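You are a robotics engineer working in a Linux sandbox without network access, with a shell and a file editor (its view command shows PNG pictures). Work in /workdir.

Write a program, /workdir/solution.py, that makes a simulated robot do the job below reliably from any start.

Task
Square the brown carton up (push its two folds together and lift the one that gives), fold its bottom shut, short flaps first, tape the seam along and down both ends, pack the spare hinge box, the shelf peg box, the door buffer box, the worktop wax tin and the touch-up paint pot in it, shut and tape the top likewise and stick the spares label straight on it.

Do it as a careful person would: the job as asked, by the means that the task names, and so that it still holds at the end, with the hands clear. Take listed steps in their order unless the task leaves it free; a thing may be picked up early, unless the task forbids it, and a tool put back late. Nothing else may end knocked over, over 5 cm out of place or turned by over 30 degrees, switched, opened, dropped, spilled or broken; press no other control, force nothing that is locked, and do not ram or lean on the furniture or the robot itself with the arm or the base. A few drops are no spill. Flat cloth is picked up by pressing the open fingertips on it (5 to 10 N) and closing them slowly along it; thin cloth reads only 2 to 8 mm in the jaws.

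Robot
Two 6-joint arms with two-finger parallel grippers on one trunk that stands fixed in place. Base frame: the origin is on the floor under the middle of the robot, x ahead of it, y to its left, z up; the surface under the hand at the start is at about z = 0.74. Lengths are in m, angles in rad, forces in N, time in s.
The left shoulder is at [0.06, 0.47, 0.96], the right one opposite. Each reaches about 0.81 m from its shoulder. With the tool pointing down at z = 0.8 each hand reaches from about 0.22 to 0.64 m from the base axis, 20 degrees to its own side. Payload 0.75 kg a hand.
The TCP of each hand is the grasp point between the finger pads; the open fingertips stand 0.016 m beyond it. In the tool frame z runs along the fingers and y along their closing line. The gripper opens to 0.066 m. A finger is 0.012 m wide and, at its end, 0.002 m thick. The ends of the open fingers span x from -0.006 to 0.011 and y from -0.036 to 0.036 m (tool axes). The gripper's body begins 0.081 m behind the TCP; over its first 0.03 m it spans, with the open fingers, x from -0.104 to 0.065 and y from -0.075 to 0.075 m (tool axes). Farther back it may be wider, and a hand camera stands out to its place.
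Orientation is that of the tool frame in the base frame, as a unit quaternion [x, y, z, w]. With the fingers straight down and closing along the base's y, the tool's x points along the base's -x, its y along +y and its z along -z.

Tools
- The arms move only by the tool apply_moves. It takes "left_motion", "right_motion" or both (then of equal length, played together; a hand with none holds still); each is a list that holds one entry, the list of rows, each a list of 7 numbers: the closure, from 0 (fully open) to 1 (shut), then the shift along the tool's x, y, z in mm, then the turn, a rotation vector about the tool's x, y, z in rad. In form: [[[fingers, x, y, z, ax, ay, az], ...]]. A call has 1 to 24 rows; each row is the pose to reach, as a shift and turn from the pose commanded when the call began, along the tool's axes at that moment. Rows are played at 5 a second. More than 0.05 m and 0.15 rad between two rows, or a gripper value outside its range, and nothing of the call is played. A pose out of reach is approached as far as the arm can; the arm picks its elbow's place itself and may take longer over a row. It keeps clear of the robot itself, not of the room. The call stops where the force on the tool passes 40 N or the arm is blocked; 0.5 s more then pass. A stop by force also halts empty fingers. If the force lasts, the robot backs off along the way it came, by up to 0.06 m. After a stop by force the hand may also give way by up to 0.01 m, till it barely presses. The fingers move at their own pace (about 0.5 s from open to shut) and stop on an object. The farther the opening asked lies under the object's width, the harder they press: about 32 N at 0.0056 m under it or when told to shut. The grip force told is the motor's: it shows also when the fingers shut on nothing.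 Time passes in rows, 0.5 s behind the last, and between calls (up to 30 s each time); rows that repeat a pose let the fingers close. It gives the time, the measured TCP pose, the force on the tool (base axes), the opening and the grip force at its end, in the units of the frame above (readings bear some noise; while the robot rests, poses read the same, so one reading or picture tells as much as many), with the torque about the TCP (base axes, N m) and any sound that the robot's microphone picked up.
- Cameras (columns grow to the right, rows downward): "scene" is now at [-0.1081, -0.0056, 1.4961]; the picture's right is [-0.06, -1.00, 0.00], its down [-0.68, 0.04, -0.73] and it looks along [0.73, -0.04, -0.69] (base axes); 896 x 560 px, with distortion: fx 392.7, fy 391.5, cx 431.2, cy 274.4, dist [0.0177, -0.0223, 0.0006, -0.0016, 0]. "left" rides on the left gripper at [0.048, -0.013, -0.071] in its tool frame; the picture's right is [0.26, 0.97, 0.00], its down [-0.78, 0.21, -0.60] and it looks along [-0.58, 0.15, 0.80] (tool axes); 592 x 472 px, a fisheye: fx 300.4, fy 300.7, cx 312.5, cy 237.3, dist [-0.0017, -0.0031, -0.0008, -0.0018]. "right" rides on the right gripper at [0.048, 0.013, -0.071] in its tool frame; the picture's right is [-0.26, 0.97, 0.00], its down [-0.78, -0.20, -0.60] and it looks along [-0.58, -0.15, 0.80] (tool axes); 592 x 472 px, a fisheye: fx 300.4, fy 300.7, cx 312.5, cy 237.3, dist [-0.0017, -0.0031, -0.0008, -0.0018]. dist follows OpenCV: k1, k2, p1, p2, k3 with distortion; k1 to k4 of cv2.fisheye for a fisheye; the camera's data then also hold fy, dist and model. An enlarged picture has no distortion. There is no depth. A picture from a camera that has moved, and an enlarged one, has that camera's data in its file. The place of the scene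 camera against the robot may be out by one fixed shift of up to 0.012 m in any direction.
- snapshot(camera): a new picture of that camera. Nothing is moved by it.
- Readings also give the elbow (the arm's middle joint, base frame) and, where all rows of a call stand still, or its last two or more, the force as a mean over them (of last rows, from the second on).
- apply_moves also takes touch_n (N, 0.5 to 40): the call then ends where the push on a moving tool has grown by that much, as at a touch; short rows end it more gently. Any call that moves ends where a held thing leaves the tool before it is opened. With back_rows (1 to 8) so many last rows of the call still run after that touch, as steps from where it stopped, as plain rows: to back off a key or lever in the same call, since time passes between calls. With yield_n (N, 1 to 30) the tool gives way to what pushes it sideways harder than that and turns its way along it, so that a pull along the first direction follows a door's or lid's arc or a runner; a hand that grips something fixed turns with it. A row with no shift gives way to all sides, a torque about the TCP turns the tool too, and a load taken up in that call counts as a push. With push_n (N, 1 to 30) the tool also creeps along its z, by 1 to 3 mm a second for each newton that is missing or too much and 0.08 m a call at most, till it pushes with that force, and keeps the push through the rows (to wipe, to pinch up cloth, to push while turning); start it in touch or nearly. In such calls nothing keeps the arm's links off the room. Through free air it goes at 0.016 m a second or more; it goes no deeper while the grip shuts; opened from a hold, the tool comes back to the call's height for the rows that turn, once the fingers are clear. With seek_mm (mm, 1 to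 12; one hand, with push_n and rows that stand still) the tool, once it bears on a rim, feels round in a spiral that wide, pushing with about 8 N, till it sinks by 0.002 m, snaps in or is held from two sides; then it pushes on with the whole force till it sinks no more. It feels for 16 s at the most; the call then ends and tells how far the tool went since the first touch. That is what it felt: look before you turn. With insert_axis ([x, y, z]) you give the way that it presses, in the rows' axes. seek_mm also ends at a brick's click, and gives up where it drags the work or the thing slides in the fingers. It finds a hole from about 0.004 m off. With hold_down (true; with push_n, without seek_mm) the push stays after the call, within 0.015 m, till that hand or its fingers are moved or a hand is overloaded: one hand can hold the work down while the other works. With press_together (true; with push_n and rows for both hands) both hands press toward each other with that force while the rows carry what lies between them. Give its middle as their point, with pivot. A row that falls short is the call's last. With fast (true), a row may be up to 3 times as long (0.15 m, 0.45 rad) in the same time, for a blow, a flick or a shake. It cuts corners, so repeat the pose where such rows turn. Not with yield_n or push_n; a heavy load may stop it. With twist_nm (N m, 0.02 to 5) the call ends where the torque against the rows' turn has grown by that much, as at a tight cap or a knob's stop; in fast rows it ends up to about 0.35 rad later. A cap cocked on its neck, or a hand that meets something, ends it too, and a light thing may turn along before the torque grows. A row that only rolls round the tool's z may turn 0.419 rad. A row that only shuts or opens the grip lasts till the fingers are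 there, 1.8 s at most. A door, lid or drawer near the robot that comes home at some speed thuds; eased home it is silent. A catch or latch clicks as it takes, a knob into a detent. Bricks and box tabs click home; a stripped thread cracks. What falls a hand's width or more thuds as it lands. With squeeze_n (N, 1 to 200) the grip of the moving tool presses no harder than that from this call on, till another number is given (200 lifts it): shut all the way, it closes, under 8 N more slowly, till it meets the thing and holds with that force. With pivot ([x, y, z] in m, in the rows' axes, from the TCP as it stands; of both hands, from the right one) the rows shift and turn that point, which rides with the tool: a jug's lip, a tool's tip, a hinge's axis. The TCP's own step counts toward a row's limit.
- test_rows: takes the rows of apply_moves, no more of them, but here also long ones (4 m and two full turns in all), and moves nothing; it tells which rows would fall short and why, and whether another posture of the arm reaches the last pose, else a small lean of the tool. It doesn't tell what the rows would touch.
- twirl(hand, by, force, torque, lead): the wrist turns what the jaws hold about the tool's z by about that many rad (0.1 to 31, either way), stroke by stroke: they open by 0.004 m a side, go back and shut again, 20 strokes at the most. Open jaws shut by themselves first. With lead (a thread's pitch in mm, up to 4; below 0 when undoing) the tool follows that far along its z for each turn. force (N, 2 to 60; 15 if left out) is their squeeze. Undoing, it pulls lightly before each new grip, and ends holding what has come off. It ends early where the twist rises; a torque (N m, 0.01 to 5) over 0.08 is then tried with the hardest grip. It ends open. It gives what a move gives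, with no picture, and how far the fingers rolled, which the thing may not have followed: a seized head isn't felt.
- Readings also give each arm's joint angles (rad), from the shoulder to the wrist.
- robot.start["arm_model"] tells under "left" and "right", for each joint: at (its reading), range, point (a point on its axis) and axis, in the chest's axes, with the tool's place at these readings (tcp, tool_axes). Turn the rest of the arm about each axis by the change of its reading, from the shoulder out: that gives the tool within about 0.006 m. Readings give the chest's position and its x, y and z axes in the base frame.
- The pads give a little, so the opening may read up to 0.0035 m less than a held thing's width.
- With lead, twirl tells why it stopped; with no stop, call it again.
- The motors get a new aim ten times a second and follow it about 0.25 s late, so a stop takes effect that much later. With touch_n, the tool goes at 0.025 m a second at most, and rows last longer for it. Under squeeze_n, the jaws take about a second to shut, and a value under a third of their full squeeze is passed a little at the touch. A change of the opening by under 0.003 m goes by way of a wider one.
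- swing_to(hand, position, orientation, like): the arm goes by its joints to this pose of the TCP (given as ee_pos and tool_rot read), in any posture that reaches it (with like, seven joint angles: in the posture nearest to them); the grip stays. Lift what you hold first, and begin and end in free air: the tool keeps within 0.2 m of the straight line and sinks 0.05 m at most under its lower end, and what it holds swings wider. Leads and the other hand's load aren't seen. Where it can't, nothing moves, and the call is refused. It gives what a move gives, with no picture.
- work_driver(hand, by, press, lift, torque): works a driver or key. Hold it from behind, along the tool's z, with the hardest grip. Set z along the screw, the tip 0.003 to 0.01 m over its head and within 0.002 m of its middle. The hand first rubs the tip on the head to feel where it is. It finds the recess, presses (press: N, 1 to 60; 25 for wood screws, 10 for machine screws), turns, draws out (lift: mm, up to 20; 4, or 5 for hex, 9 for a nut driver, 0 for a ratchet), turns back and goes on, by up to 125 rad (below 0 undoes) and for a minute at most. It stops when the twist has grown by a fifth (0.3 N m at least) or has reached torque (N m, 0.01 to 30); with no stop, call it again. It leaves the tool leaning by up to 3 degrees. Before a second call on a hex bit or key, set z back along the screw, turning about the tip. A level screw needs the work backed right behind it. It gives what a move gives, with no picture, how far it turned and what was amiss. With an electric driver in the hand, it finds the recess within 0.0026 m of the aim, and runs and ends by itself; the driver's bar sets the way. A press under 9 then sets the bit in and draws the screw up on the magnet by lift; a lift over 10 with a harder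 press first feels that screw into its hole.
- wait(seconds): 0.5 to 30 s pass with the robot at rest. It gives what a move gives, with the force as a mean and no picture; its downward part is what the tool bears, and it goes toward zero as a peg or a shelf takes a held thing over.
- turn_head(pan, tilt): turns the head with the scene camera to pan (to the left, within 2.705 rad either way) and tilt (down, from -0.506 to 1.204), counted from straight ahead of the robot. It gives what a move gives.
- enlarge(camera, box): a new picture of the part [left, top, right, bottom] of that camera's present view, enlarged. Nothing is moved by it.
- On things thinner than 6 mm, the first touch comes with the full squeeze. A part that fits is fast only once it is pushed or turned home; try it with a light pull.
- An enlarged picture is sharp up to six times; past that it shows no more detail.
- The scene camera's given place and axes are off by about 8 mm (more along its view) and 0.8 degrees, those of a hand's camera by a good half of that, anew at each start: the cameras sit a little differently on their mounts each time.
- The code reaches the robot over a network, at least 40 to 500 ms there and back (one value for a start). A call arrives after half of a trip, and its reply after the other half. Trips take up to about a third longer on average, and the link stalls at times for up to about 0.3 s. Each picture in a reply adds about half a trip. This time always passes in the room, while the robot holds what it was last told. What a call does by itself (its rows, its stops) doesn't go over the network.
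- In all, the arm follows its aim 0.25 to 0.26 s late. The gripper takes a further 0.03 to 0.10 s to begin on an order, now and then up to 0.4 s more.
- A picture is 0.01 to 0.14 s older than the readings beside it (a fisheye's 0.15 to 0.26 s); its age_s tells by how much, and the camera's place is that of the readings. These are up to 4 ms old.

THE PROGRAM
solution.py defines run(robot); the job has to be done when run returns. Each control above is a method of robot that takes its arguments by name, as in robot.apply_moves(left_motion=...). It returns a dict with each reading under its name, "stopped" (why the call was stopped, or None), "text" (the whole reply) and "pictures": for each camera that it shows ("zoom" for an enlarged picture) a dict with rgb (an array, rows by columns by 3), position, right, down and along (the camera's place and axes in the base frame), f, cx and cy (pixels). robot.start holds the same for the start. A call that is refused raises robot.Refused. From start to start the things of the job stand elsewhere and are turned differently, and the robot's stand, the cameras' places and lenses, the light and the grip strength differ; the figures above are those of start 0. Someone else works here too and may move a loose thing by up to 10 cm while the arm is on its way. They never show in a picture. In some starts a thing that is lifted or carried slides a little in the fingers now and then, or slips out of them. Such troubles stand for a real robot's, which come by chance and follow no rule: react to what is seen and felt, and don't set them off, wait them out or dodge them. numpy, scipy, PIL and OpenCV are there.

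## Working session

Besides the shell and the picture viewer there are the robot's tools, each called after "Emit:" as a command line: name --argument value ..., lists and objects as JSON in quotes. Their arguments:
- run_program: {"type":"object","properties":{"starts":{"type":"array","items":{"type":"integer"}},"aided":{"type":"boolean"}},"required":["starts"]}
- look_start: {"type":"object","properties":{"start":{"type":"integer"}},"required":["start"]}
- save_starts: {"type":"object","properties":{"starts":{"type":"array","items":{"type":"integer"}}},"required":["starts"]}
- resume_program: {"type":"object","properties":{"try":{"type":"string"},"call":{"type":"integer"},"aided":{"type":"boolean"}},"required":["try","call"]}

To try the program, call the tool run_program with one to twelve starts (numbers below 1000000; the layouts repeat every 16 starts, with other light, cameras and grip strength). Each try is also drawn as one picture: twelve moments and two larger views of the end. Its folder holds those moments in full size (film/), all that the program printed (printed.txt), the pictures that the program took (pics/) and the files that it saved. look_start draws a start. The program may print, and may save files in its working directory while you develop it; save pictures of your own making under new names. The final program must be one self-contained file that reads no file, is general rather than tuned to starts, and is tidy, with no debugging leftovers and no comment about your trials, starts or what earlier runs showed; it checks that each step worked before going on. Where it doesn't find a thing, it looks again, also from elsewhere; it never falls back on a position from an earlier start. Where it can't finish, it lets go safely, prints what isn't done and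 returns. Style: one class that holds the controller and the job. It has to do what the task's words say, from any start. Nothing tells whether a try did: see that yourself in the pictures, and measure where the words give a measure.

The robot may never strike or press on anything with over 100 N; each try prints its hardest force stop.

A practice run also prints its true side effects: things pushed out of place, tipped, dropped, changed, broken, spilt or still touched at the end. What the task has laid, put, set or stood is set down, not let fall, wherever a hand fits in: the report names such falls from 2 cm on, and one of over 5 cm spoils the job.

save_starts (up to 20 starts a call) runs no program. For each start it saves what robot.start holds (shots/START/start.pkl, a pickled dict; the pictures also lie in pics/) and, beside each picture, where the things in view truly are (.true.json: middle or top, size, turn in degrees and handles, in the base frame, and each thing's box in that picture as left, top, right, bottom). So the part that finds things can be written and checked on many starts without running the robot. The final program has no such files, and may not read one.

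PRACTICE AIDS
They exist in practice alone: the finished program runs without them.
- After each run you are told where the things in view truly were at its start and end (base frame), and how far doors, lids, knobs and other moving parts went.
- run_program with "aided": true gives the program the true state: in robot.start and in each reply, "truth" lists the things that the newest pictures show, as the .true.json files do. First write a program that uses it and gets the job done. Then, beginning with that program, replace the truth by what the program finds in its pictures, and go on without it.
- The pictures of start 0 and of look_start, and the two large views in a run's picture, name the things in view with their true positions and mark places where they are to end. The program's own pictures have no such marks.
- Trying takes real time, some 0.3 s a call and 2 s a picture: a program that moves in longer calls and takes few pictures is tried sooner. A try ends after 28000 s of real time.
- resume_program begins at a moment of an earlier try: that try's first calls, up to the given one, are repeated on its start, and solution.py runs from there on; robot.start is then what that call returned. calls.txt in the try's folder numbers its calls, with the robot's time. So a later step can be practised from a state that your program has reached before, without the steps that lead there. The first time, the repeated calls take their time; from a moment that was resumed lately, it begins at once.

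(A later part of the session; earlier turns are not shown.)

```bash
cd /workdir; cat src/00_head.py src/75_tape.py src/90_job.py
```

```text
"""Squares, shuts, tapes, packs and labels a folding carton with two arms."""
import re
from contextlib import suppress
from itertools import groupby, product
from types import SimpleNamespace

import cv2
import numpy as np
from scipy import ndimage
from scipy.optimize import least_squares
from scipy.spatial.transform import Rotation

X, Y, Z = np.eye(3)
HANDS = ("left", "right")
rad = np.radians

# The arms: shoulders, links, joint ranges, and how far each joint trails its aim.
SHOULDER = {"left": np.array([0.06, 0.47, 0.96]), "right": np.array([0.06, -0.47, 0.96])}
UPPER, CRANK, FORE, HAND = np.hypot(0.3, 0.06), np.arctan2(0.06, 0.3), 0.3, 0.2
Q_MIN = np.array([-3.054, -1.815, 0.035, -3.054, -1.832, -3.054])
Q_MAX = np.array([3.054, 1.221, 3.106, 3.054, 2.199, 3.054])
MIRROR = {"left": np.array([-1, 1, 1, -1, 1, -1]), "right": np.ones(6)}
FRICTION = np.array([0.005, 0.0098, 0.0088, 0.0036, 0.0032, 0.006])
GIVE = np.array([0.0095, 0.003, 0.0065, 0.012, 0.012, 0.04])
FARTHEST_LEAD = 0.057
FLANGE = np.array([[0.0, 0, 1], [0, 1, 0], [-1, 0, 0]])
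TIP, JAW, TABLE = 0.016, 0.066, 0.74
FINGER = np.array([(x, y, 0.0155) for x in (-0.0012, 0.0084) for y in (0.0003, 0.0012)]
                  + [(x, y, -0.012) for x in (-0.0114, 0.0137) for y in (0.0028, 0.0135)])
WORK, WORK_YAW = np.array([0.41, -0.145, TABLE]), rad(47)
PARKS = {"left": [0.3, 0.5, 1.08], "right": [0.26, -0.66, 1.1]}

# The carton: half its inner length and width, and the hinges of its short and long flaps from its middle.
LENGTH, WIDTH, HINGE, FLAP, BOARD = 0.12, 0.085, (0.047, 0.0505), 0.085, 0.0037
INVERTED, UPRIGHT = TABLE + HINGE[1] + FLAP, TABLE + HINGE[1] + BOARD
FLAPS = ("far flap", "left flap", "near flap", "right flap")
FAR, LEFT, NEAR, RIGHT = range(4)

# Colours, by log(red / green), log(blue / green) and log(green), each less that of the table.
COLOURS = {
    "blue": lambda u, v, w: (u < -0.45) & (v > 0.55),
    "bluish": lambda u, v, w: (u < -0.4) & (v > 0.4),
    "yellow": lambda u, v, w: (u < 0.13) & (v < -0.45),
    "red": lambda u, v, w: (u > 0.55) & (v > -0.12),
    "orange": lambda u, v, w: (u > 0.3) & (v < -0.4 * u) & (v > -1.75 * u),
    "green": lambda u, v, w: (u < -0.2) & (v < -0.65 * u) & (v < 0.25),
    "tape": lambda u, v, w: (v < -0.28) & (u > -0.2 * v) & (v < -1.6 * u),
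    "white": lambda u, v, w: (w > 0.1) & (v > 0.15) & (u > -0.33) & (u < 0),
    "dark": lambda u, v, w: (w < -0.5) & (v > 0.13) & (u < -0.03) & (u > -0.42),
}
COMPASS = np.array([np.cos(rad(np.arange(0, 360, 7.5))), np.sin(rad(np.arange(0, 360, 7.5)))])

# The goods: colour, size and whether they are round; then their places in the carton, out of the short flaps' way.
GOODS = {
    "spare hinge box": ("blue", np.array([0.078, 0.050, 0.034]), False),
    "shelf peg box": ("yellow", np.array([0.058, 0.040, 0.026]), False),
    "door buffer box": ("red", np.array([0.070, 0.036, 0.030]), False),
    "worktop wax tin": ("orange", np.array([0.052, 0.052, 0.027]), True),
    "touch-up paint pot": ("green", np.array([0.042, 0.042, 0.050]), True),
}
BERTHS = dict(zip(GOODS, np.array([(0, -35, -3), (0, -35, 31), (0, -35, 57), (35, 38, 0), (-19, 55, -2)]) / 1000))
# The tape gun, x from handle to roller and z along the roll's axis: its parts, and balls that enclose it.
HANDLE, ROLL, ROLLER = np.array([-0.088, -0.017, 0]), np.array([0.035, 0.0095, 0.001]), np.array([0.142, -0.0505, 0])
GUN_PARTS = {"tape gun": (ROLL, (0.052, 0.052, 0.028)), "gun's handle": (HANDLE, (0.064, 0.012, 0.016)),
             "gun's head": ((0.11, -0.035, 0), (0.045, 0.03, 0.028))}
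GUN_PLATE = np.array([(x, y, -28) for x, y in ((140, -61.5), (95, -48.5), (-40.5, -33.5), (-40.5, 22), (65, 21.5), (147, -52.5))]) / 1000
GUN_GRIP = np.array([-0.078, -0.017, -0.004])
GUN_BALLS = np.array([[0.02, 0, -0.004, 0.03], [0.036, 0.01, 0, 0.058], [0.142, -0.051, 0.012, 0.017],
                      [0.142, -0.051, -0.012, 0.017], [0.1, -0.03, 0, 0.03], [-0.14, -0.017, 0, 0.02]])
# The roller's way in mm from the middle of the carton's top, the gun's pitch and skew, and its push ahead and upward
# in N. The way runs inside the card because the gun gives in the jaws; the skew keeps its side plate off the far edge.
TAPE_ON = [(175, 50, 55, -10, 0, 0), (162, 25, 58, -10, 0, 0), (162, -44, 66, -11, 0, 0), (123, -44, 67, -11, -5, 0),
           (123, -20, 64, -8, -5, 2), (124, 5, 60, -3, -5, 2), (124, 20, 56, 0, -3, 0), (114, 20, 56, 0, 0, 0),
           (108, 6, 56, 0, 0, -4), (80, 4, 60, 0, 0, -7), (35, 4, 62, 0, 0, -7)]
TAPE_OFF = [(-40, 3, 54, 0, 0, -7), (-110, 3, 45, 0, 0, -7), (-128, 4, 35, 0, 0, -6), (-141, 2, 30, 0, 0, 0),
            (-141, -12, 29, 0, 0, 0), (-116, -12, 29, 0, 5, 0), (-116, -48, 29, 0, 5, 0), (-135, -46, 45, 0, 2, 0),
            (-165, -30, 52, 0, 0, 0), (-185, 65, 54, 0, 0, 0)]
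LABEL = np.array([0.114, 0.076, 0])
LEVEL_DOUBT = np.array([0.05, 0.05, 0, 0, 0, 1])


    # ---- the tape ----

    def gun_pose(self, roller, pitch, ahead):
        """The tool pose that brings the held gun's roller to a point, its nose pitched down by so many degrees."""
        u, v = dipped(ahead, pitch), dipped(ahead, pitch - 90)
        return along(pose(roller, np.column_stack([u, v, np.cross(u, v)])), -ROLLER) @ self.held["right"].grip

    def note_grip(self, grip):
        self.held["right"].grip = grip
        self.load["right"] = (4.5, np.c_[put(inverse(grip), GUN_BALLS[:, :3]), GUN_BALLS[:, 3]])
        self.nose["right"] = put(inverse(grip), ROLLER)

    def take_gun(self):
        """Lift the tape gun by its handle."""
        self.find_gun()
        grips = [self.gun @ tool(GUN_GRIP, dipped(X, dip), Y) for dip in (31, 36, 41, 46, 51)]
        T = self.choose("right", [[shift(T, 0.07 * Z), T] for T in grips], 0, (*GUN_PARTS, "left"), near=0.008)[1]
        grip = inverse(self.gun) @ T
        self.closure["right"] = 0.0
        self.travel("right", [shift(T, 0.07 * Z), T])
        if not still_there(self.look(put(self.gun, ROLL), 0.14), "bluish", put(self.gun, drum(0.072, 0) + ROLL + 0.024 * Z)):
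            raise Trouble("the tape gun has moved")
        self.go("right", T, step=0.01)
        self.grip(1, "right")
        if not 0.012 < self.gap("right") < 0.03:
            self.grip(0, "right")
            raise Trouble("the tape gun is not in the jaws")
        for name in GUN_PARTS:
            del self.things[name]
        self.held["right"] = SimpleNamespace(name="tape gun", home=T, opening=0)
        self.note_grip(grip)
        self.by("right", 0.16 * Z, step=0.02)

    def see_gun(self):
        """Find how the gun sits in the jaws, from the edges of its side plate and its roll as seen in a few poses."""
        arcs = [drum(diameter, 0)[2:17] + ROLL - 0.025 * Z for diameter in (0.106, 0.072)]
        lines = dashes([edge for line in (GUN_PLATE, *arcs) for edge in zip(line, line[1:])]) - GUN_GRIP
        seat, sights = along(inverse(self.held["right"].grip), GUN_GRIP), []
        for yaw in (45, 15, 65, 30):
            with suppress(NoRoom):
                self.travel("right", self.choose("right", [[self.gun_pose(np.array([0.5, y, z]), 55, heading(rad(yaw)))]
                                                           for y, z in product((-0.15, -0.25, -0.35), (0.98, 1.03))]))
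                T = self.at("right")
                view = self.look(put(T @ seat, [0.13, 0, 0]), 0.19)
                view.hidden[:] = False
                x, fit = fit_edges(view, lambda rows: np.array([put(T @ seat @ nudge(row), lines) for row in rows]),
                                   np.zeros(6), [0.008, 0.006, 0.008, 0.05, 0.25, 0.06])
                if fit > 0.3:
                    sights.append((view, T, project(view, put(T @ seat @ nudge(x), GUN_PLATE - GUN_GRIP)), GUN_PLATE - GUN_GRIP))
            if len(sights) > 1:
                S, misfit = fit_outline(sights, [seat], np.array([0.003, 0.001, 0.003, 0.02, 0.08, 0.02]))
                if misfit < 0.003:
                    return self.note_grip(inverse(along(S, -GUN_GRIP)))
        raise Trouble("the tape gun is not to be seen in the hand")

    def return_gun(self):
        home = self.held["right"].home
        self.set_down("right", [shift(home, 0.08 * Z), home])
        self.nose["right"] = TIP * Z
        self.note_gun()

    def tape_path(self, marks):
        f, yaw = self.frame()[1], self.carton.row[2]
        return [self.gun_pose(self.top() + (x * f + z * Z) / 1000, pitch, heading(yaw + rad(skew))) for x, z, pitch, skew, _, _ in marks]

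    def roll_tape(self, marks):
        """Lead the roller along marks, and tell what was heard meanwhile."""
        self.heard, f = "", self.frame()[1]
        self.go("right", self.tape_path(marks), [ahead * f + up * Z for *_, ahead, up in marks], step=0.006, turn=0.04)
        return self.heard

    def tape_seam(self):
        """Tape up the far wall, along the seam and down the near wall, while the left hand holds the flaps."""
        for tries_left in (2, 1, 0):
            try:
                self.take_gun()
                break
            except Trouble:
                if not tries_left or "right" in self.held:
                    raise
                self.back_off("right")
                self.park("right")
        self.see_gun()
        self.see_carton(0.008, 3, 2)
        _, f, n = self.frame()
        self.travel("right", self.tape_path(TAPE_ON + TAPE_OFF))
        self.go("left", self.aim["left"], push=-22 * Z)
        if "rip" not in self.roll_tape(TAPE_ON[1:]):
            raise Trouble("the tape does not catch")
        aside = shift(self.aim["left"], 0.06 * n + 0.05 * f)
        self.go("left", [shift(self.aim["left"], 0.03 * Z + 0.03 * n), shift(aside, 0.03 * Z), shift(aside, 0.005 * Z)], step=0.012)
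        self.go("left", aside, push=-24 * Z, step=0.004)
        self.roll_tape(TAPE_OFF)
        self.by("left", 0.04 * Z + 0.03 * n, step=0.012)
        self.return_gun()
        self.park()
        view = self.see_carton(0.03, 8, 3)
        seam = self.top() + np.linspace(0.114, -0.114, 20)[:, None] * self.frame()[1]
        taped = sample(coloured(view, "tape"), project(view, seam))
        if taped.mean() < 0.75 or not (taped[:2].any() and taped[-2:].any()):
            raise Trouble("the tape does not lie along the whole seam")

    # ---- the job ----

    def withdraw(self):
        """Put back what the hands still hold, and bring them clear."""
        for hand in HANDS[::-1]:
            with suppress(Trouble):
                self.settle(hand)
                held = self.held.get(hand)
                if held and self.gap(hand) > 0.01:
                    self.by(hand, 0.03 * Z, step=0.012)
                    self.set_down(hand, [shift(held.home, 0.06 * Z), held.home])
            self.held.pop(hand, None)
            self.load.pop(hand, None)
            self.nose[hand] = TIP * Z
            with suppress(Trouble):
                self.grip(min(self.closure[hand], 0.6), hand)
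            with suppress(Trouble):
                if np.linalg.norm(self.at(hand)[:3, 3] - PARKS[hand]) > 0.03:
                    self.back_off(hand)
        self.park()

    def attempt(self, step, *arguments, tries=4):
        """Do a step; after trouble, draw back, look at everything anew and try again."""
        for left in range(tries - 1, -1, -1):
            try:
                return step(*arguments)
            except Trouble as trouble:
                print(f"{step.__name__}: {trouble}")
                self.withdraw()
                if not left or isinstance(trouble, NoRoom) and left < tries - 1:
                    raise
                self.survey()
```

```bash
cd /workdir; cat src/30_motion.py src/70_flaps.py
```

```text
class Packer:
    """The controller and the job."""

    def __init__(self, robot):
        self.robot, self.now = robot, robot.start
        self.rng = np.random.default_rng(0)
        self.aim, self.q, self.lead, self.sent, self.closure, self.load = {}, {}, {}, {}, {}, {}
        self.push, self.nose = {}, {hand: TIP * Z for hand in HANDS}
        self.offset, self.camera_error = {hand: np.zeros(6) for hand in HANDS}, np.zeros(6)
        self.scene = self.table_tones = self.carton = self.gun = self.label = None
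        self.sightings, self.touches, self.edge, self.left_edge = [], [], 0.24, 0.35
        self.goods, self.held, self.packed, self.heard = {}, {}, [], ""
        self.things = {"trunk": (pose([-0.07, 0, 0.4]), np.array([0.257, 0.68, 0.435]))}
        for hand in HANDS:
            self.closure[hand] = 0.0
            self.settle(hand)
            self.sent[hand] = forward(hand, self.q[hand] - sag(hand, self.q[hand]))

    # ---- readings ----

    def call(self, name, **arguments):
        try:
            reply = getattr(self.robot, name)(**arguments)
        except self.robot.Refused as refusal:
            raise NoRoom(f"the robot refuses: {refusal}") from None
        if "left_ee_pos" in reply:
            self.now = reply
        self.heard += " ".join(re.findall(r"heard:.*", reply["text"]))
        return reply

    def at(self, hand):
        return forward(hand, self.joints(hand))

    def joints(self, hand):
        return self.offset[hand] + MIRROR[hand] * np.delete(self.now[hand + "_joint angles"], 2)

    def gap(self, hand):
        return self.now[hand + "_finger_gap"]

    def lag(self, hand):
        return self.at(hand)[:3, 3] - self.aim[hand][:3, 3]

    def settle(self, hand):
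        """Take the measured pose for the aim."""
        self.aim[hand] = self.at(hand)
        self.sent[hand] = pose(self.now[hand + "_ee_pos"], Rotation.from_quat(self.now[hand + "_tool_rot"]).as_matrix())
        self.q[hand], self.lead[hand], self.push[hand] = self.joints(hand), np.zeros(6), np.zeros(3)

    def true_up(self, hand):
        """In free air the tool stands at its aim; if it is far off, the record of the command is wrong."""
        if steps(self.at(hand), self.aim[hand], 0.008, 0.06) > 1:
            aim, lead = self.aim[hand], inverse(forward(hand, self.q[hand] - self.offset[hand])) @ self.sent[hand]
            self.settle(hand)
            self.sent[hand] = self.sent[hand] @ lead
            self.go(hand, aim, step=0.02, turn=0.08)

    # ---- moves ----

    def command(self, hand, q, force):
        """What to send for a posture, aiming off for friction, weight and the force to be given."""
        self.lead[hand] = np.clip(self.lead[hand] + 4 * (q - self.q[hand]), -FRICTION, FRICTION)
        self.q[hand], self.aim[hand], self.push[hand] = q, forward(hand, q), force
        torque = levers(hand, q, put(self.aim[hand], self.nose[hand])) @ force
        if hand in self.load:
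            weight, balls = self.load[hand]
            torque += weight * levers(hand, q, put(self.aim[hand], balls[0, :3]))[:, 2]
        return forward(hand, q - self.offset[hand] + self.lead[hand] - sag(hand, q) + GIVE * torque)

    def play(self, tracks, **options):
        """Send each hand through its postures and forces, one a row."""
        poses = {hand: [self.sent[hand]] for hand in tracks}
        for row in zip(*tracks.values()):
            goals = {hand: self.command(hand, *entry) for hand, entry in zip(tracks, row)}
            n = max(steps(poses[hand][-1], T, 0.048, 0.145) for hand, T in goals.items())
            for hand, T in goals.items():
                poses[hand] += [between(poses[hand][-1], T, i / n) for i in range(1, n + 1)]
        for first in range(1, len(poses[hand]), 24):
            for hand, sent in poses.items():
                rows = inverse(self.sent[hand]) @ np.array(sent[first:first + 24])
                options[hand + "_motion"] = [np.c_[np.full(len(rows), self.closure[hand]), 1000 * rows[:, :3, 3],
                                                   Rotation.from_matrix(rows[:, :3, :3]).as_rotvec()].tolist()]
                self.sent[hand] = sent[first + len(rows) - 1]
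            self.check_move(self.call("apply_moves", **options), tracks)

    def check_move(self, reply, hands):
        short = re.findall(r"short by ([0-9.]+) m and ([0-9.]+) rad", reply["text"])
        if reply["stopped"] or any(float(far) > 0.008 or float(turn) > 0.05 for far, turn in short):
            for hand in hands:
                self.settle(hand)
            why = reply["stopped"] or "out of reach"
            raise (Slip if "left the tool" in why else Trouble)("a move fell short: " + why)

    def swing(self, hand, rows):
        """Go to the last of some postures joint by joint, as is best where the wrist is nearly straight."""
        before, (q, force) = self.q[hand], rows[-1]
        T = self.command(hand, q, force)
        try:
            reply = self.call("swing_to", hand=hand, position=T[:3, 3].tolist(), like=np.insert(MIRROR[hand] * q, 2, 0).tolist(),
                              orientation=Rotation.from_matrix(T[:3, :3]).as_quat().tolist())
        except NoRoom:
            self.q[hand] = before
            return self.play({hand: rows})
        self.sent[hand] = T
        self.check_move(reply, [hand])

    def move(self, paths, step=0.03, turn=0.1, rest=0, push=None, **options):
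        """Straight moves through the poses given for each hand, the hands in step.

        push gives, for a hand, the force that it is to bear on the work with: one for all poses or one for each.
        """
        paths = {h: [p] if isinstance(p, np.ndarray) else list(p) for h, p in paths.items()}
        forces = {h: np.broadcast_to((push or {}).get(h, 0.0), (len(p), 3)) for h, p in paths.items()}
        tracks, last = {h: [(self.q[h], self.push[h])] for h in paths}, dict(self.aim)
        for k, leg in enumerate(zip(*paths.values())):
            n = max(max(steps(last[h], T, step, turn), int(np.linalg.norm(forces[h][k] - tracks[h][-1][1]) / 3))
                    for h, T in zip(paths, leg))
            for hand, T in zip(paths, leg):
                before = tracks[hand][-1][1]
                for t in np.arange(1, n + 1) / n:
                    q = nearest_posture(hand, between(last[hand], T, t), tracks[hand][-1][0])
                    if q is None or (q < Q_MIN).any() or (q > Q_MAX).any():
                        raise Trouble(f"the {hand} hand cannot reach {T[:3, 3].round(2)}")
                    tracks[hand].append((q, before + t * (forces[hand][k] - before)))
                last[hand] = T
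        self.play({h: t[1:] + t[-1:] * rest for h, t in tracks.items()}, **options)

    def go(self, hand, path, push=0.0, **options):
        self.move({hand: path}, push={hand: push}, **options)

    def by(self, hand, offset, **options):
        self.go(hand, shift(self.aim[hand], offset), **options)

    def grip(self, closure, *hands, **options):
        self.closure.update({hand: float(closure) for hand in hands})
        self.play({hand: [(self.q[hand], self.push[hand])] * 3 for hand in hands}, **options)

    def regrip(self, hand, gap, T, push=0.0):
        """Change the opening on the way to a pose; card that slides out of the jaws meanwhile is no mishap."""
        self.closure[hand] = 1 - gap / JAW
        for _ in range(3):
            with suppress(Slip):
                return self.go(hand, T, push, step=0.003, rest=2)

    def bear(self, hand, force, reach=0.02):
        """Push with a force on what the fingers meet within reach of their aim."""
        way, gone, more = unit(force), 0.0, 0.0
        for _ in range(6):
            self.by(hand, more * way, push=force, step=0.004)
            more = self.lag(hand) @ way
            gone += more
            if abs(more) < 0.002:
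                return
            if abs(gone) > reach:
                break
        raise Trouble(f"the {hand} hand does not meet the carton where it should")

    def balls(self, hand, closure=None):
        balls = hand_balls(self.closure[hand] if closure is None else closure)
        return np.vstack([balls, self.load[hand][1]]) if hand in self.load else balls

    def clearances(self, hand, track, closure=None, without=()):
        """For each posture, how far the arm and its load stay from each thing in the room."""
        points, radii = arm_balls(hand, np.atleast_2d(track), self.balls(hand, closure))
        gaps = [points[..., 2] - TABLE + 0.03 * ("table" in without) * (np.arange(len(radii)) < 8)]
        gaps += [box_distance(*box, points) for name, box in self.things.items() if name not in without]
        other = HANDS[hand == "left"]
        if other not in without:
            others, their_radii = arm_balls(other, self.q[other][None], self.balls(other))
            gaps.append((np.linalg.norm(points[:, :, None] - others[0], axis=-1) - their_radii).min(axis=-1))
        return (np.array(gaps) - radii).min(axis=-1).T

    def route(self, hand, goal):
        """Corners of a free way to a posture, found by growing a tree from each end."""
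        start = self.q[hand]
        need = np.minimum(self.clearances(hand, [start, goal]).min(axis=0) - 0.002, 0.03)

        def free(a, b):
            track = np.linspace(a, b, int(np.abs(b - a).max() / 0.03) + 2)
            blocked = (self.clearances(hand, track) < need).any(axis=1)
            return (True, b) if not blocked.any() else (False, track[max(blocked.argmax() - 2, 0)])

        if free(start, goal)[0]:
            return [start, goal]
        low = np.maximum(np.minimum(start, goal) - 0.7, Q_MIN + 0.1)
        high = np.minimum(np.maximum(start, goal) + 0.7, Q_MAX - 0.1)
        low[2] = max(low[2], 0.5)
        trees = [[[start]], [[goal]]]
        for count in range(1500):
            target, tips = self.rng.uniform(low, high), {}
            for side in (count % 2, 1 - count % 2):
                branch = min(trees[side], key=lambda way: np.linalg.norm(way[-1] - target))
                joined, target = free(branch[-1], target)
                tips[side] = branch + [target]
                trees[side].append(tips[side])
            if joined:
                way = tips[0] + tips[1][::-1]
                way = np.vstack([np.linspace(a, b, 4, endpoint=False) for a, b in zip(way, way[1:])] + [goal])
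                corners = [0]
                while corners[-1] < len(way) - 1:
                    i = corners[-1]
                    corners.append(next((j for j in range(len(way) - 1, i, -1) if free(way[i], way[j])[0]), i + 1))
                return way[corners]
        raise Trouble(f"no free way for the {hand} hand")

    def travel(self, hand, path):
        """Go round everything to the first pose of path, in a posture that can follow the rest."""
        path = [path] if isinstance(path, np.ndarray) else path
        tracks = [follow(hand, path, q) for q in postures(hand, path[0])]
        tracks = [t for t in tracks if t[0] > 0]
        if not tracks:
            raise Trouble(f"the {hand} hand cannot reach {path[0][:3, 3].round(2)}")
        for _ in range(5):
            goal = max(tracks, key=lambda t: min(t[0], 0.3) - 0.02 * np.abs(t[1][0] - self.q[hand]).sum())[1][0]
            if self.pass_through(hand, self.route(hand, goal)):
                return self.true_up(hand)
        raise Trouble(f"the {hand} wrist keeps turning the other way")

    def pass_through(self, hand, corners):
        """Follow a route from posture to posture, and tell whether the wrist has kept to it."""
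        track = []
        for leg, (a, b) in enumerate(zip(corners, corners[1:]), 1):
            n = int(np.abs(b - a).max() / 0.12) + 1
            while True:
                poses = [forward(hand, q) for q in np.linspace(a, b, n + 1)]
                if all(steps(A, B, 0.036, 0.115) == 1 for A, B in zip(poses, poses[1:])):
                    break
                n += 1 + n // 8
            track += [(leg * (abs(q[4]) < 0.24), q) for q in np.linspace(a, b, n + 1)[1:]]
        for straight, part in groupby(track, lambda entry: entry[0]):
            rows = [(q, np.zeros(3)) for _, q in part]
            if straight:
                self.swing(hand, rows)
            else:
                self.play({hand: rows})
            if np.abs(self.joints(hand) - self.q[hand]).max() > 0.5:
                self.q[hand] = self.joints(hand)
                return False
        return True

    def rate(self, hand, path, closure, without, near):
        """How well an arm can follow a path: up to 1, and below 0 if it cannot."""
        room, track = best_track(hand, path)
        if room < 0.02:
            return -1.0
        gap = self.clearances(hand, track, closure, ("table", *without)).min()
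        return min(room / 0.3, 1) / 3 + min(gap / near, 1) * 2 / 3 if gap > 0 else max(gap * 10, -0.9)

    def choose(self, hand, paths, closure=None, without=(), near=0.02):
        """Of many paths, listed from the most wanted on, the best that the arm can follow."""
        best, most = None, 0.0
        for i, path in enumerate(paths):
            cost = 0.1 * i / len(paths)
            if most > 1 - cost:
                break
            score = self.rate(hand, path, closure, without, near) - cost
            if score > most:
                best, most = path, score
        if best is None:
            raise NoRoom(f"the {hand} hand has no room for its work")
        return best

    def back_off(self, hand):
        """Draw a hand back and up from whatever it touches."""
        self.settle(hand)
        for offset in (0.03 * Z - 0.04 * self.aim[hand][:3, 2], 0.04 * Z, -0.04 * self.aim[hand][:3, 2]):
            if follow(hand, [self.aim[hand], shift(self.aim[hand], offset)], self.q[hand])[0] > 0:
                return self.by(hand, offset, step=0.012)

    # ---- the flaps ----

    def hinge(self, k):
        """The middle of an upper flap's hinge, the way along it and the level way into the carton."""
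        middle, f, n = self.frame()
        e, way = heading(self.carton.row[2] + self.carton.row[3]), 1 if k < 2 else -1
        root = middle + way * (WIDTH * e if k % 2 else LENGTH * f) + (self.carton.height + HINGE[k % 2] - TABLE) * Z
        return (root, f, -way * n) if k % 2 else (root, e, -way * np.cross(e, Z))

    def on_flap(self, k, run, bend, r, off=0.0):
        """A point off a flap's outer face, run along its hinge and r from it, at a bend in degrees."""
        root, way, inward = self.hinge(k)
        return root + run * way + r * dipped(inward, bend - 90) - (off + BOARD) * dipped(inward, bend)

    def bend(self, k):
        return np.degrees(self.carton.upper[k])

    def expect(self, k, bend):
        self.carton.upper[k] = rad(bend)
        self.note_carton()

    def hold_carton(self, k=LEFT):
        """The left hand keeps the carton in place: it bears on the edge of a flap, or grips the left one if that is spread."""
        spread = self.bend(LEFT) < -20
        k = LEFT if spread else k
        _, _, inward = self.hinge(k)
        if spread:
            holds = [tool(self.on_flap(k, 0, bend, FLAP - 0.016, -BOARD / 2), dipped(inward, 90 + bend), roll * inward)
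                     for bend, roll in product((self.bend(k) - 8, self.bend(k) - 16), (1, -1))]
            paths = [[along(T, [0, 0, -0.055]), T] for T in holds]
        else:
            run, turns = (0.05, [0]) if k == LEFT else (0.025, [25, 35, 45, 55])
            edge = self.on_flap(k, run, self.bend(k), FLAP, -BOARD / 2)
            holds = [turned(tool(edge + 0.004 * inward + 0.01 * Z, dipped(inward, dip), roll * np.cross(Z, inward)), Z, rad(turn), edge)
                     for turn, (dip, roll) in product(turns, ((11, 1), (19, -1)))]
            paths = [[shift(T, 0.04 * Z), T] for T in holds]
        self.closure["left"] = 0.0 if k == LEFT else 1.0
        path = self.choose("left", paths, None, (FLAPS[k], "right"), near=0.01)
        self.travel("left", path)
        self.see_carton(0.006, 2)
        self.go("left", path[1], step=0.008)
        if spread:
            self.grip(1, "left")
            if self.gap("left") < 0.0008:
                raise Trouble("the flap is not in the jaws")
        else:
            self.bear("left", -10 * Z, 0.012)
        return path[0]

    def let_carton_go(self, clear):
        if self.bend(LEFT) < -20:
            self.grip(0, "left")
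        self.go("left", clear, step=0.01)
        self.park()

    def square(self):
        """Push the near wall round, past the right angle, till the tube stays square."""
        clear, goal = self.hold_carton(), rad(118)
        for _ in range(5):
            if self.carton.row[3] > rad(87):
                break
            (root, e, _), (_, f, n), yaw = self.hinge(NEAR), self.frame(), self.carton.row[2]
            corner = root + WIDTH * e - 0.015 * Z
            points = [corner - 0.13 * heading(yaw + t) - BOARD * heading(yaw + t - np.pi / 2)
                      for t in np.linspace(self.carton.row[3], goal, 6)]
            paths = [[tip(point, dipped(f, dip), roll * n) for point in [points[0] - 0.03 * f] + points]
                     for dip, roll in product((45, 55, 35), (1, -1))]
            path = self.choose("right", paths, 1, ("carton", *FLAPS))
            self.closure["right"] = 1.0
            self.travel("right", path)
            self.go("right", path[1:], step=0.01)
            self.go("right", path[-2::-1], step=0.02)
            self.carton.row[:2] += WIDTH * (e - heading(yaw + rad(84)))[:2]
            self.carton.row[3] = rad(84)
            self.note_carton()
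            self.park("right")
            self.see_carton(0.03, 10, 18)
            goal += 0.9 * (np.pi / 2 - self.carton.row[3])
        self.let_carton_go(clear)
        self.see_carton(0.012, 4, 5, (10, 10, 10, 10))
        if abs(self.carton.row[3] - np.pi / 2) > rad(6):
            raise Trouble("the carton is not square")

    def crease(self, k):
        """With the jaws astride a short wall, press its flap far down into the carton, so that it stays shut."""
        (root, e, inward), (_, f, n) = self.hinge(k), self.frame()
        if k == NEAR:
            turns = np.linspace(min(self.carton.upper[k], rad(70)), rad(75), 7)
            arc = (0.066j - np.r_[0.04, np.full(7, 0.008)]) * np.exp(-1j * np.r_[turns[0], turns])
            fingers, margin, way_in = 0.55 * n - Z, 0.004, [*zip(arc.real, arc.imag), (0.055, 0.008), (0.055, -0.031)]
        else:
            fingers, margin, way_in = 0.45 * f + 0.55 * n - Z, 0.013, [(0.034, 0.1), (0.036, 0.05), (0.042, 0), (0.042, -0.031)]

        def place(x, z, gap, roll):
            """The tool with its inner fingertip x inward of the hinge and z above it."""
            return tip(root + 0.04 * e + x * inward + z * Z, fingers, roll * inward, -roll * gap / 2)

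        paths = [[place(x, z, JAW, roll) for x, z in way_in] for roll in (1, -1)]
        path = self.choose("right", paths, 0, ("carton", FLAPS[k]), near=0.01)
        self.closure["right"] = 0.0
        self.travel("right", path)
        self.go("right", path[1:], step=0.009, push=[0 * Z] * (len(path) - 2) + [-7 * Z])
        nearest = 0.021 if self.carton.height == INVERTED and self.bend(k) < 65 else 0.013
        for x in np.arange(nearest, way_in[-1][0] - 0.003, 0.01)[::-1]:
            self.regrip("right", x + margin, place(x, -0.031, x + margin, 1 if path is paths[0] else -1), -10 * Z)
        self.regrip("right", JAW, path[-1])
        self.by("right", 0.125 * Z, step=0.015)
        self.expect(k, 87)

    def dragging_path(self, k, sense, bends, dips, way, roll):
        """The fingers lie over a flap's edge and draw it toward them: inward if sense is 1, outward if it is -1."""
        path = []
        for bend in bends:
            dip = np.interp(abs(bend), *dips)
            off = (sense - 1) * BOARD / 2
            if dip + sense * bend < 90:
                point = self.on_flap(k, 0, bend, FLAP - 0.004, -BOARD / 2) + 0.025 * dipped(way, dip) + 0.013 * dipped(way, dip - 90)
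            else:
                point = self.on_flap(k, 0, bend, 0.06, off + sense * 0.002)
            path.append(tip(point, dipped(way, dip), roll * np.cross(Z, way)))
        return [shift(path[0], 0.04 * Z)] + path

    def drag_far_flap(self):
        clear, (_, f, _) = self.hold_carton(), self.frame()
        paths = [self.dragging_path(FAR, 1, np.linspace(self.bend(FAR), 100, 11), ([0, 20, 70], [low, low + 2, high]), f, roll)
                 for high, low, roll in product((88, 80), (45, 38, 30), (1, -1))]
        path = self.choose("right", paths, 1, ("carton", FLAPS[FAR], FLAPS[NEAR]), near=0.01)
        self.closure["right"] = 1.0
        self.travel("right", path)
        self.go("right", path[1:], step=0.01)
        self.go("right", path[-2:-5:-1] + [shift(path[-4], 0.07 * Z)], step=0.015)
        self.expect(FAR, 45)
        self.let_carton_go(clear)

    def shut_short_flaps(self):
        """Fold the near flap and the far flap in, and crease them till they stay shut."""
        for k in (NEAR, FAR):
            for _ in range(4):
                if self.bend(k) > 79:
                    break
                if k == FAR and self.bend(k) < 25:
                    self.drag_far_flap()
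                elif k == NEAR and self.bend(k) < 45:
                    clear = self.hold_carton(FAR)
                    self.crease(k)
                    self.let_carton_go(clear)
                else:
                    self.crease(k)
                    self.park()
                self.see_carton(0.025, 8, 8, np.where(np.arange(4) == k, 45, 10))
            if self.bend(k) <= 79:
                raise Trouble("a short flap stands too high")

    def top(self):
        """The middle of the shut carton's top."""
        return np.array([*self.carton.row[:2], self.carton.height + HINGE[1] + BOARD])

    def shut_long_flaps(self):
        """Fold both long flaps in together, and leave the left fingertips across the seam to hold them."""
        _, f, n = self.frame()
        paths = {}
        for hand, k, way, dips, closure in (("left", LEFT, -n, (26, 33, 33), 0), ("right", RIGHT, unit(n + 0.6 * f), (30, 45, 55), 1)):
            marks = [(self.bend(k), 0.035)] + [(t, 0.004) for t in [*np.linspace(self.bend(k), 0, 3), *range(15, 91, 15)]]
            choices = [[tip(self.on_flap(k, -0.05, t, 0.062, off), dipped(way, np.interp(t, (-45, 0, 90), dips)), roll * np.cross(Z, way))
                        for t, off in marks] for roll in (1, -1)]
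            paths[hand] = self.choose(hand, choices, closure, ("carton", *FLAPS, *HANDS))
            self.closure[hand] = float(closure)
            self.travel(hand, paths[hand])
        self.see_carton(0.006, 2)
        push = {hand: [(t > 0) * (3 + t / 20) * dipped(inward, t) for t in (0, 0, 0, 15, 30, 45, 60, 75)]
                for hand, inward in zip(HANDS, (-n, n))}
        self.move({hand: path[1:7] for hand, path in paths.items()}, step=0.008, push={hand: push[hand][:6] for hand in HANDS})
        if (self.lag("left") - self.lag("right")) @ n > 0.032:
            self.move({hand: path[0] for hand, path in paths.items()}, step=0.01)
            self.expect(NEAR, 75)
            self.expect(FAR, 75)
            raise Trouble("the short flaps are in the way")
        self.move({hand: path[7:9] for hand, path in paths.items()}, step=0.008, push={hand: push[hand][6:] for hand in HANDS})
        self.go("right", resting(paths["right"][-1], self.top()[2] - 0.002, 0), step=0.004, push=-8 * Z)
        self.go("left", resting(paths["left"][-1], self.top()[2] + 0.002), step=0.004, push=-4 * Z)
        self.carton.upper[:] = np.pi / 2
        before = self.top()
        self.see_carton(0.02, 6, 4)
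        over = resting(shift(paths["left"][-1], self.top() - before - 0.033 * n), self.top()[2])
        self.go("left", shift(over, 0.002 * Z), step=0.005, push=-4 * Z)
        self.go("left", over, push=-16 * Z)
        self.by("right", 0.03 * Z + 0.03 * dipped(unit(-n - 0.6 * f), -55), step=0.01)
        self.park("right")
        self.see_carton(0.008, 3, 3, (0, 0, 0, 45))
        if self.bend(RIGHT) < 78:
            raise Trouble("the long flaps have not stayed down")
        self.expect(RIGHT, 90)

    def spread_long_flaps(self):
        """Bend both long flaps outward together, to make room for a hand."""
        if max(self.bend(LEFT), self.bend(RIGHT)) < -26:
            return
        _, f, n = self.frame()
        paths = {}
        for hand, k, ways in (("left", LEFT, [-n]), ("right", RIGHT, [unit(n + 0.3 * f), n])):
            choices = [self.dragging_path(k, -1, np.linspace(self.bend(k), -95, 11), ([0, 80], [dip, dip + 18]), way, roll)
                       for way, dip, roll in product(ways, (40, 33), (1, -1))]
            paths[hand] = self.choose(hand, choices, 1, (FLAPS[k], *HANDS), near=0.01)
            self.closure[hand] = 1.0
            self.travel(hand, paths[hand])
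        self.see_carton(0.006, 2)
        self.move({hand: path[1:] for hand, path in paths.items()}, step=0.008)
        self.move({hand: path[-2:4:-1] + [shift(path[5], 0.06 * Z)] for hand, path in paths.items()}, step=0.012)
        self.expect(LEFT, -38)
        self.expect(RIGHT, -38)
        self.park()
        self.see_carton(0.025, 8, 4, (10, 35, 10, 35))
        if max(self.bend(LEFT), self.bend(RIGHT)) > -26:
            raise Trouble("the long flaps have not stayed out")
```

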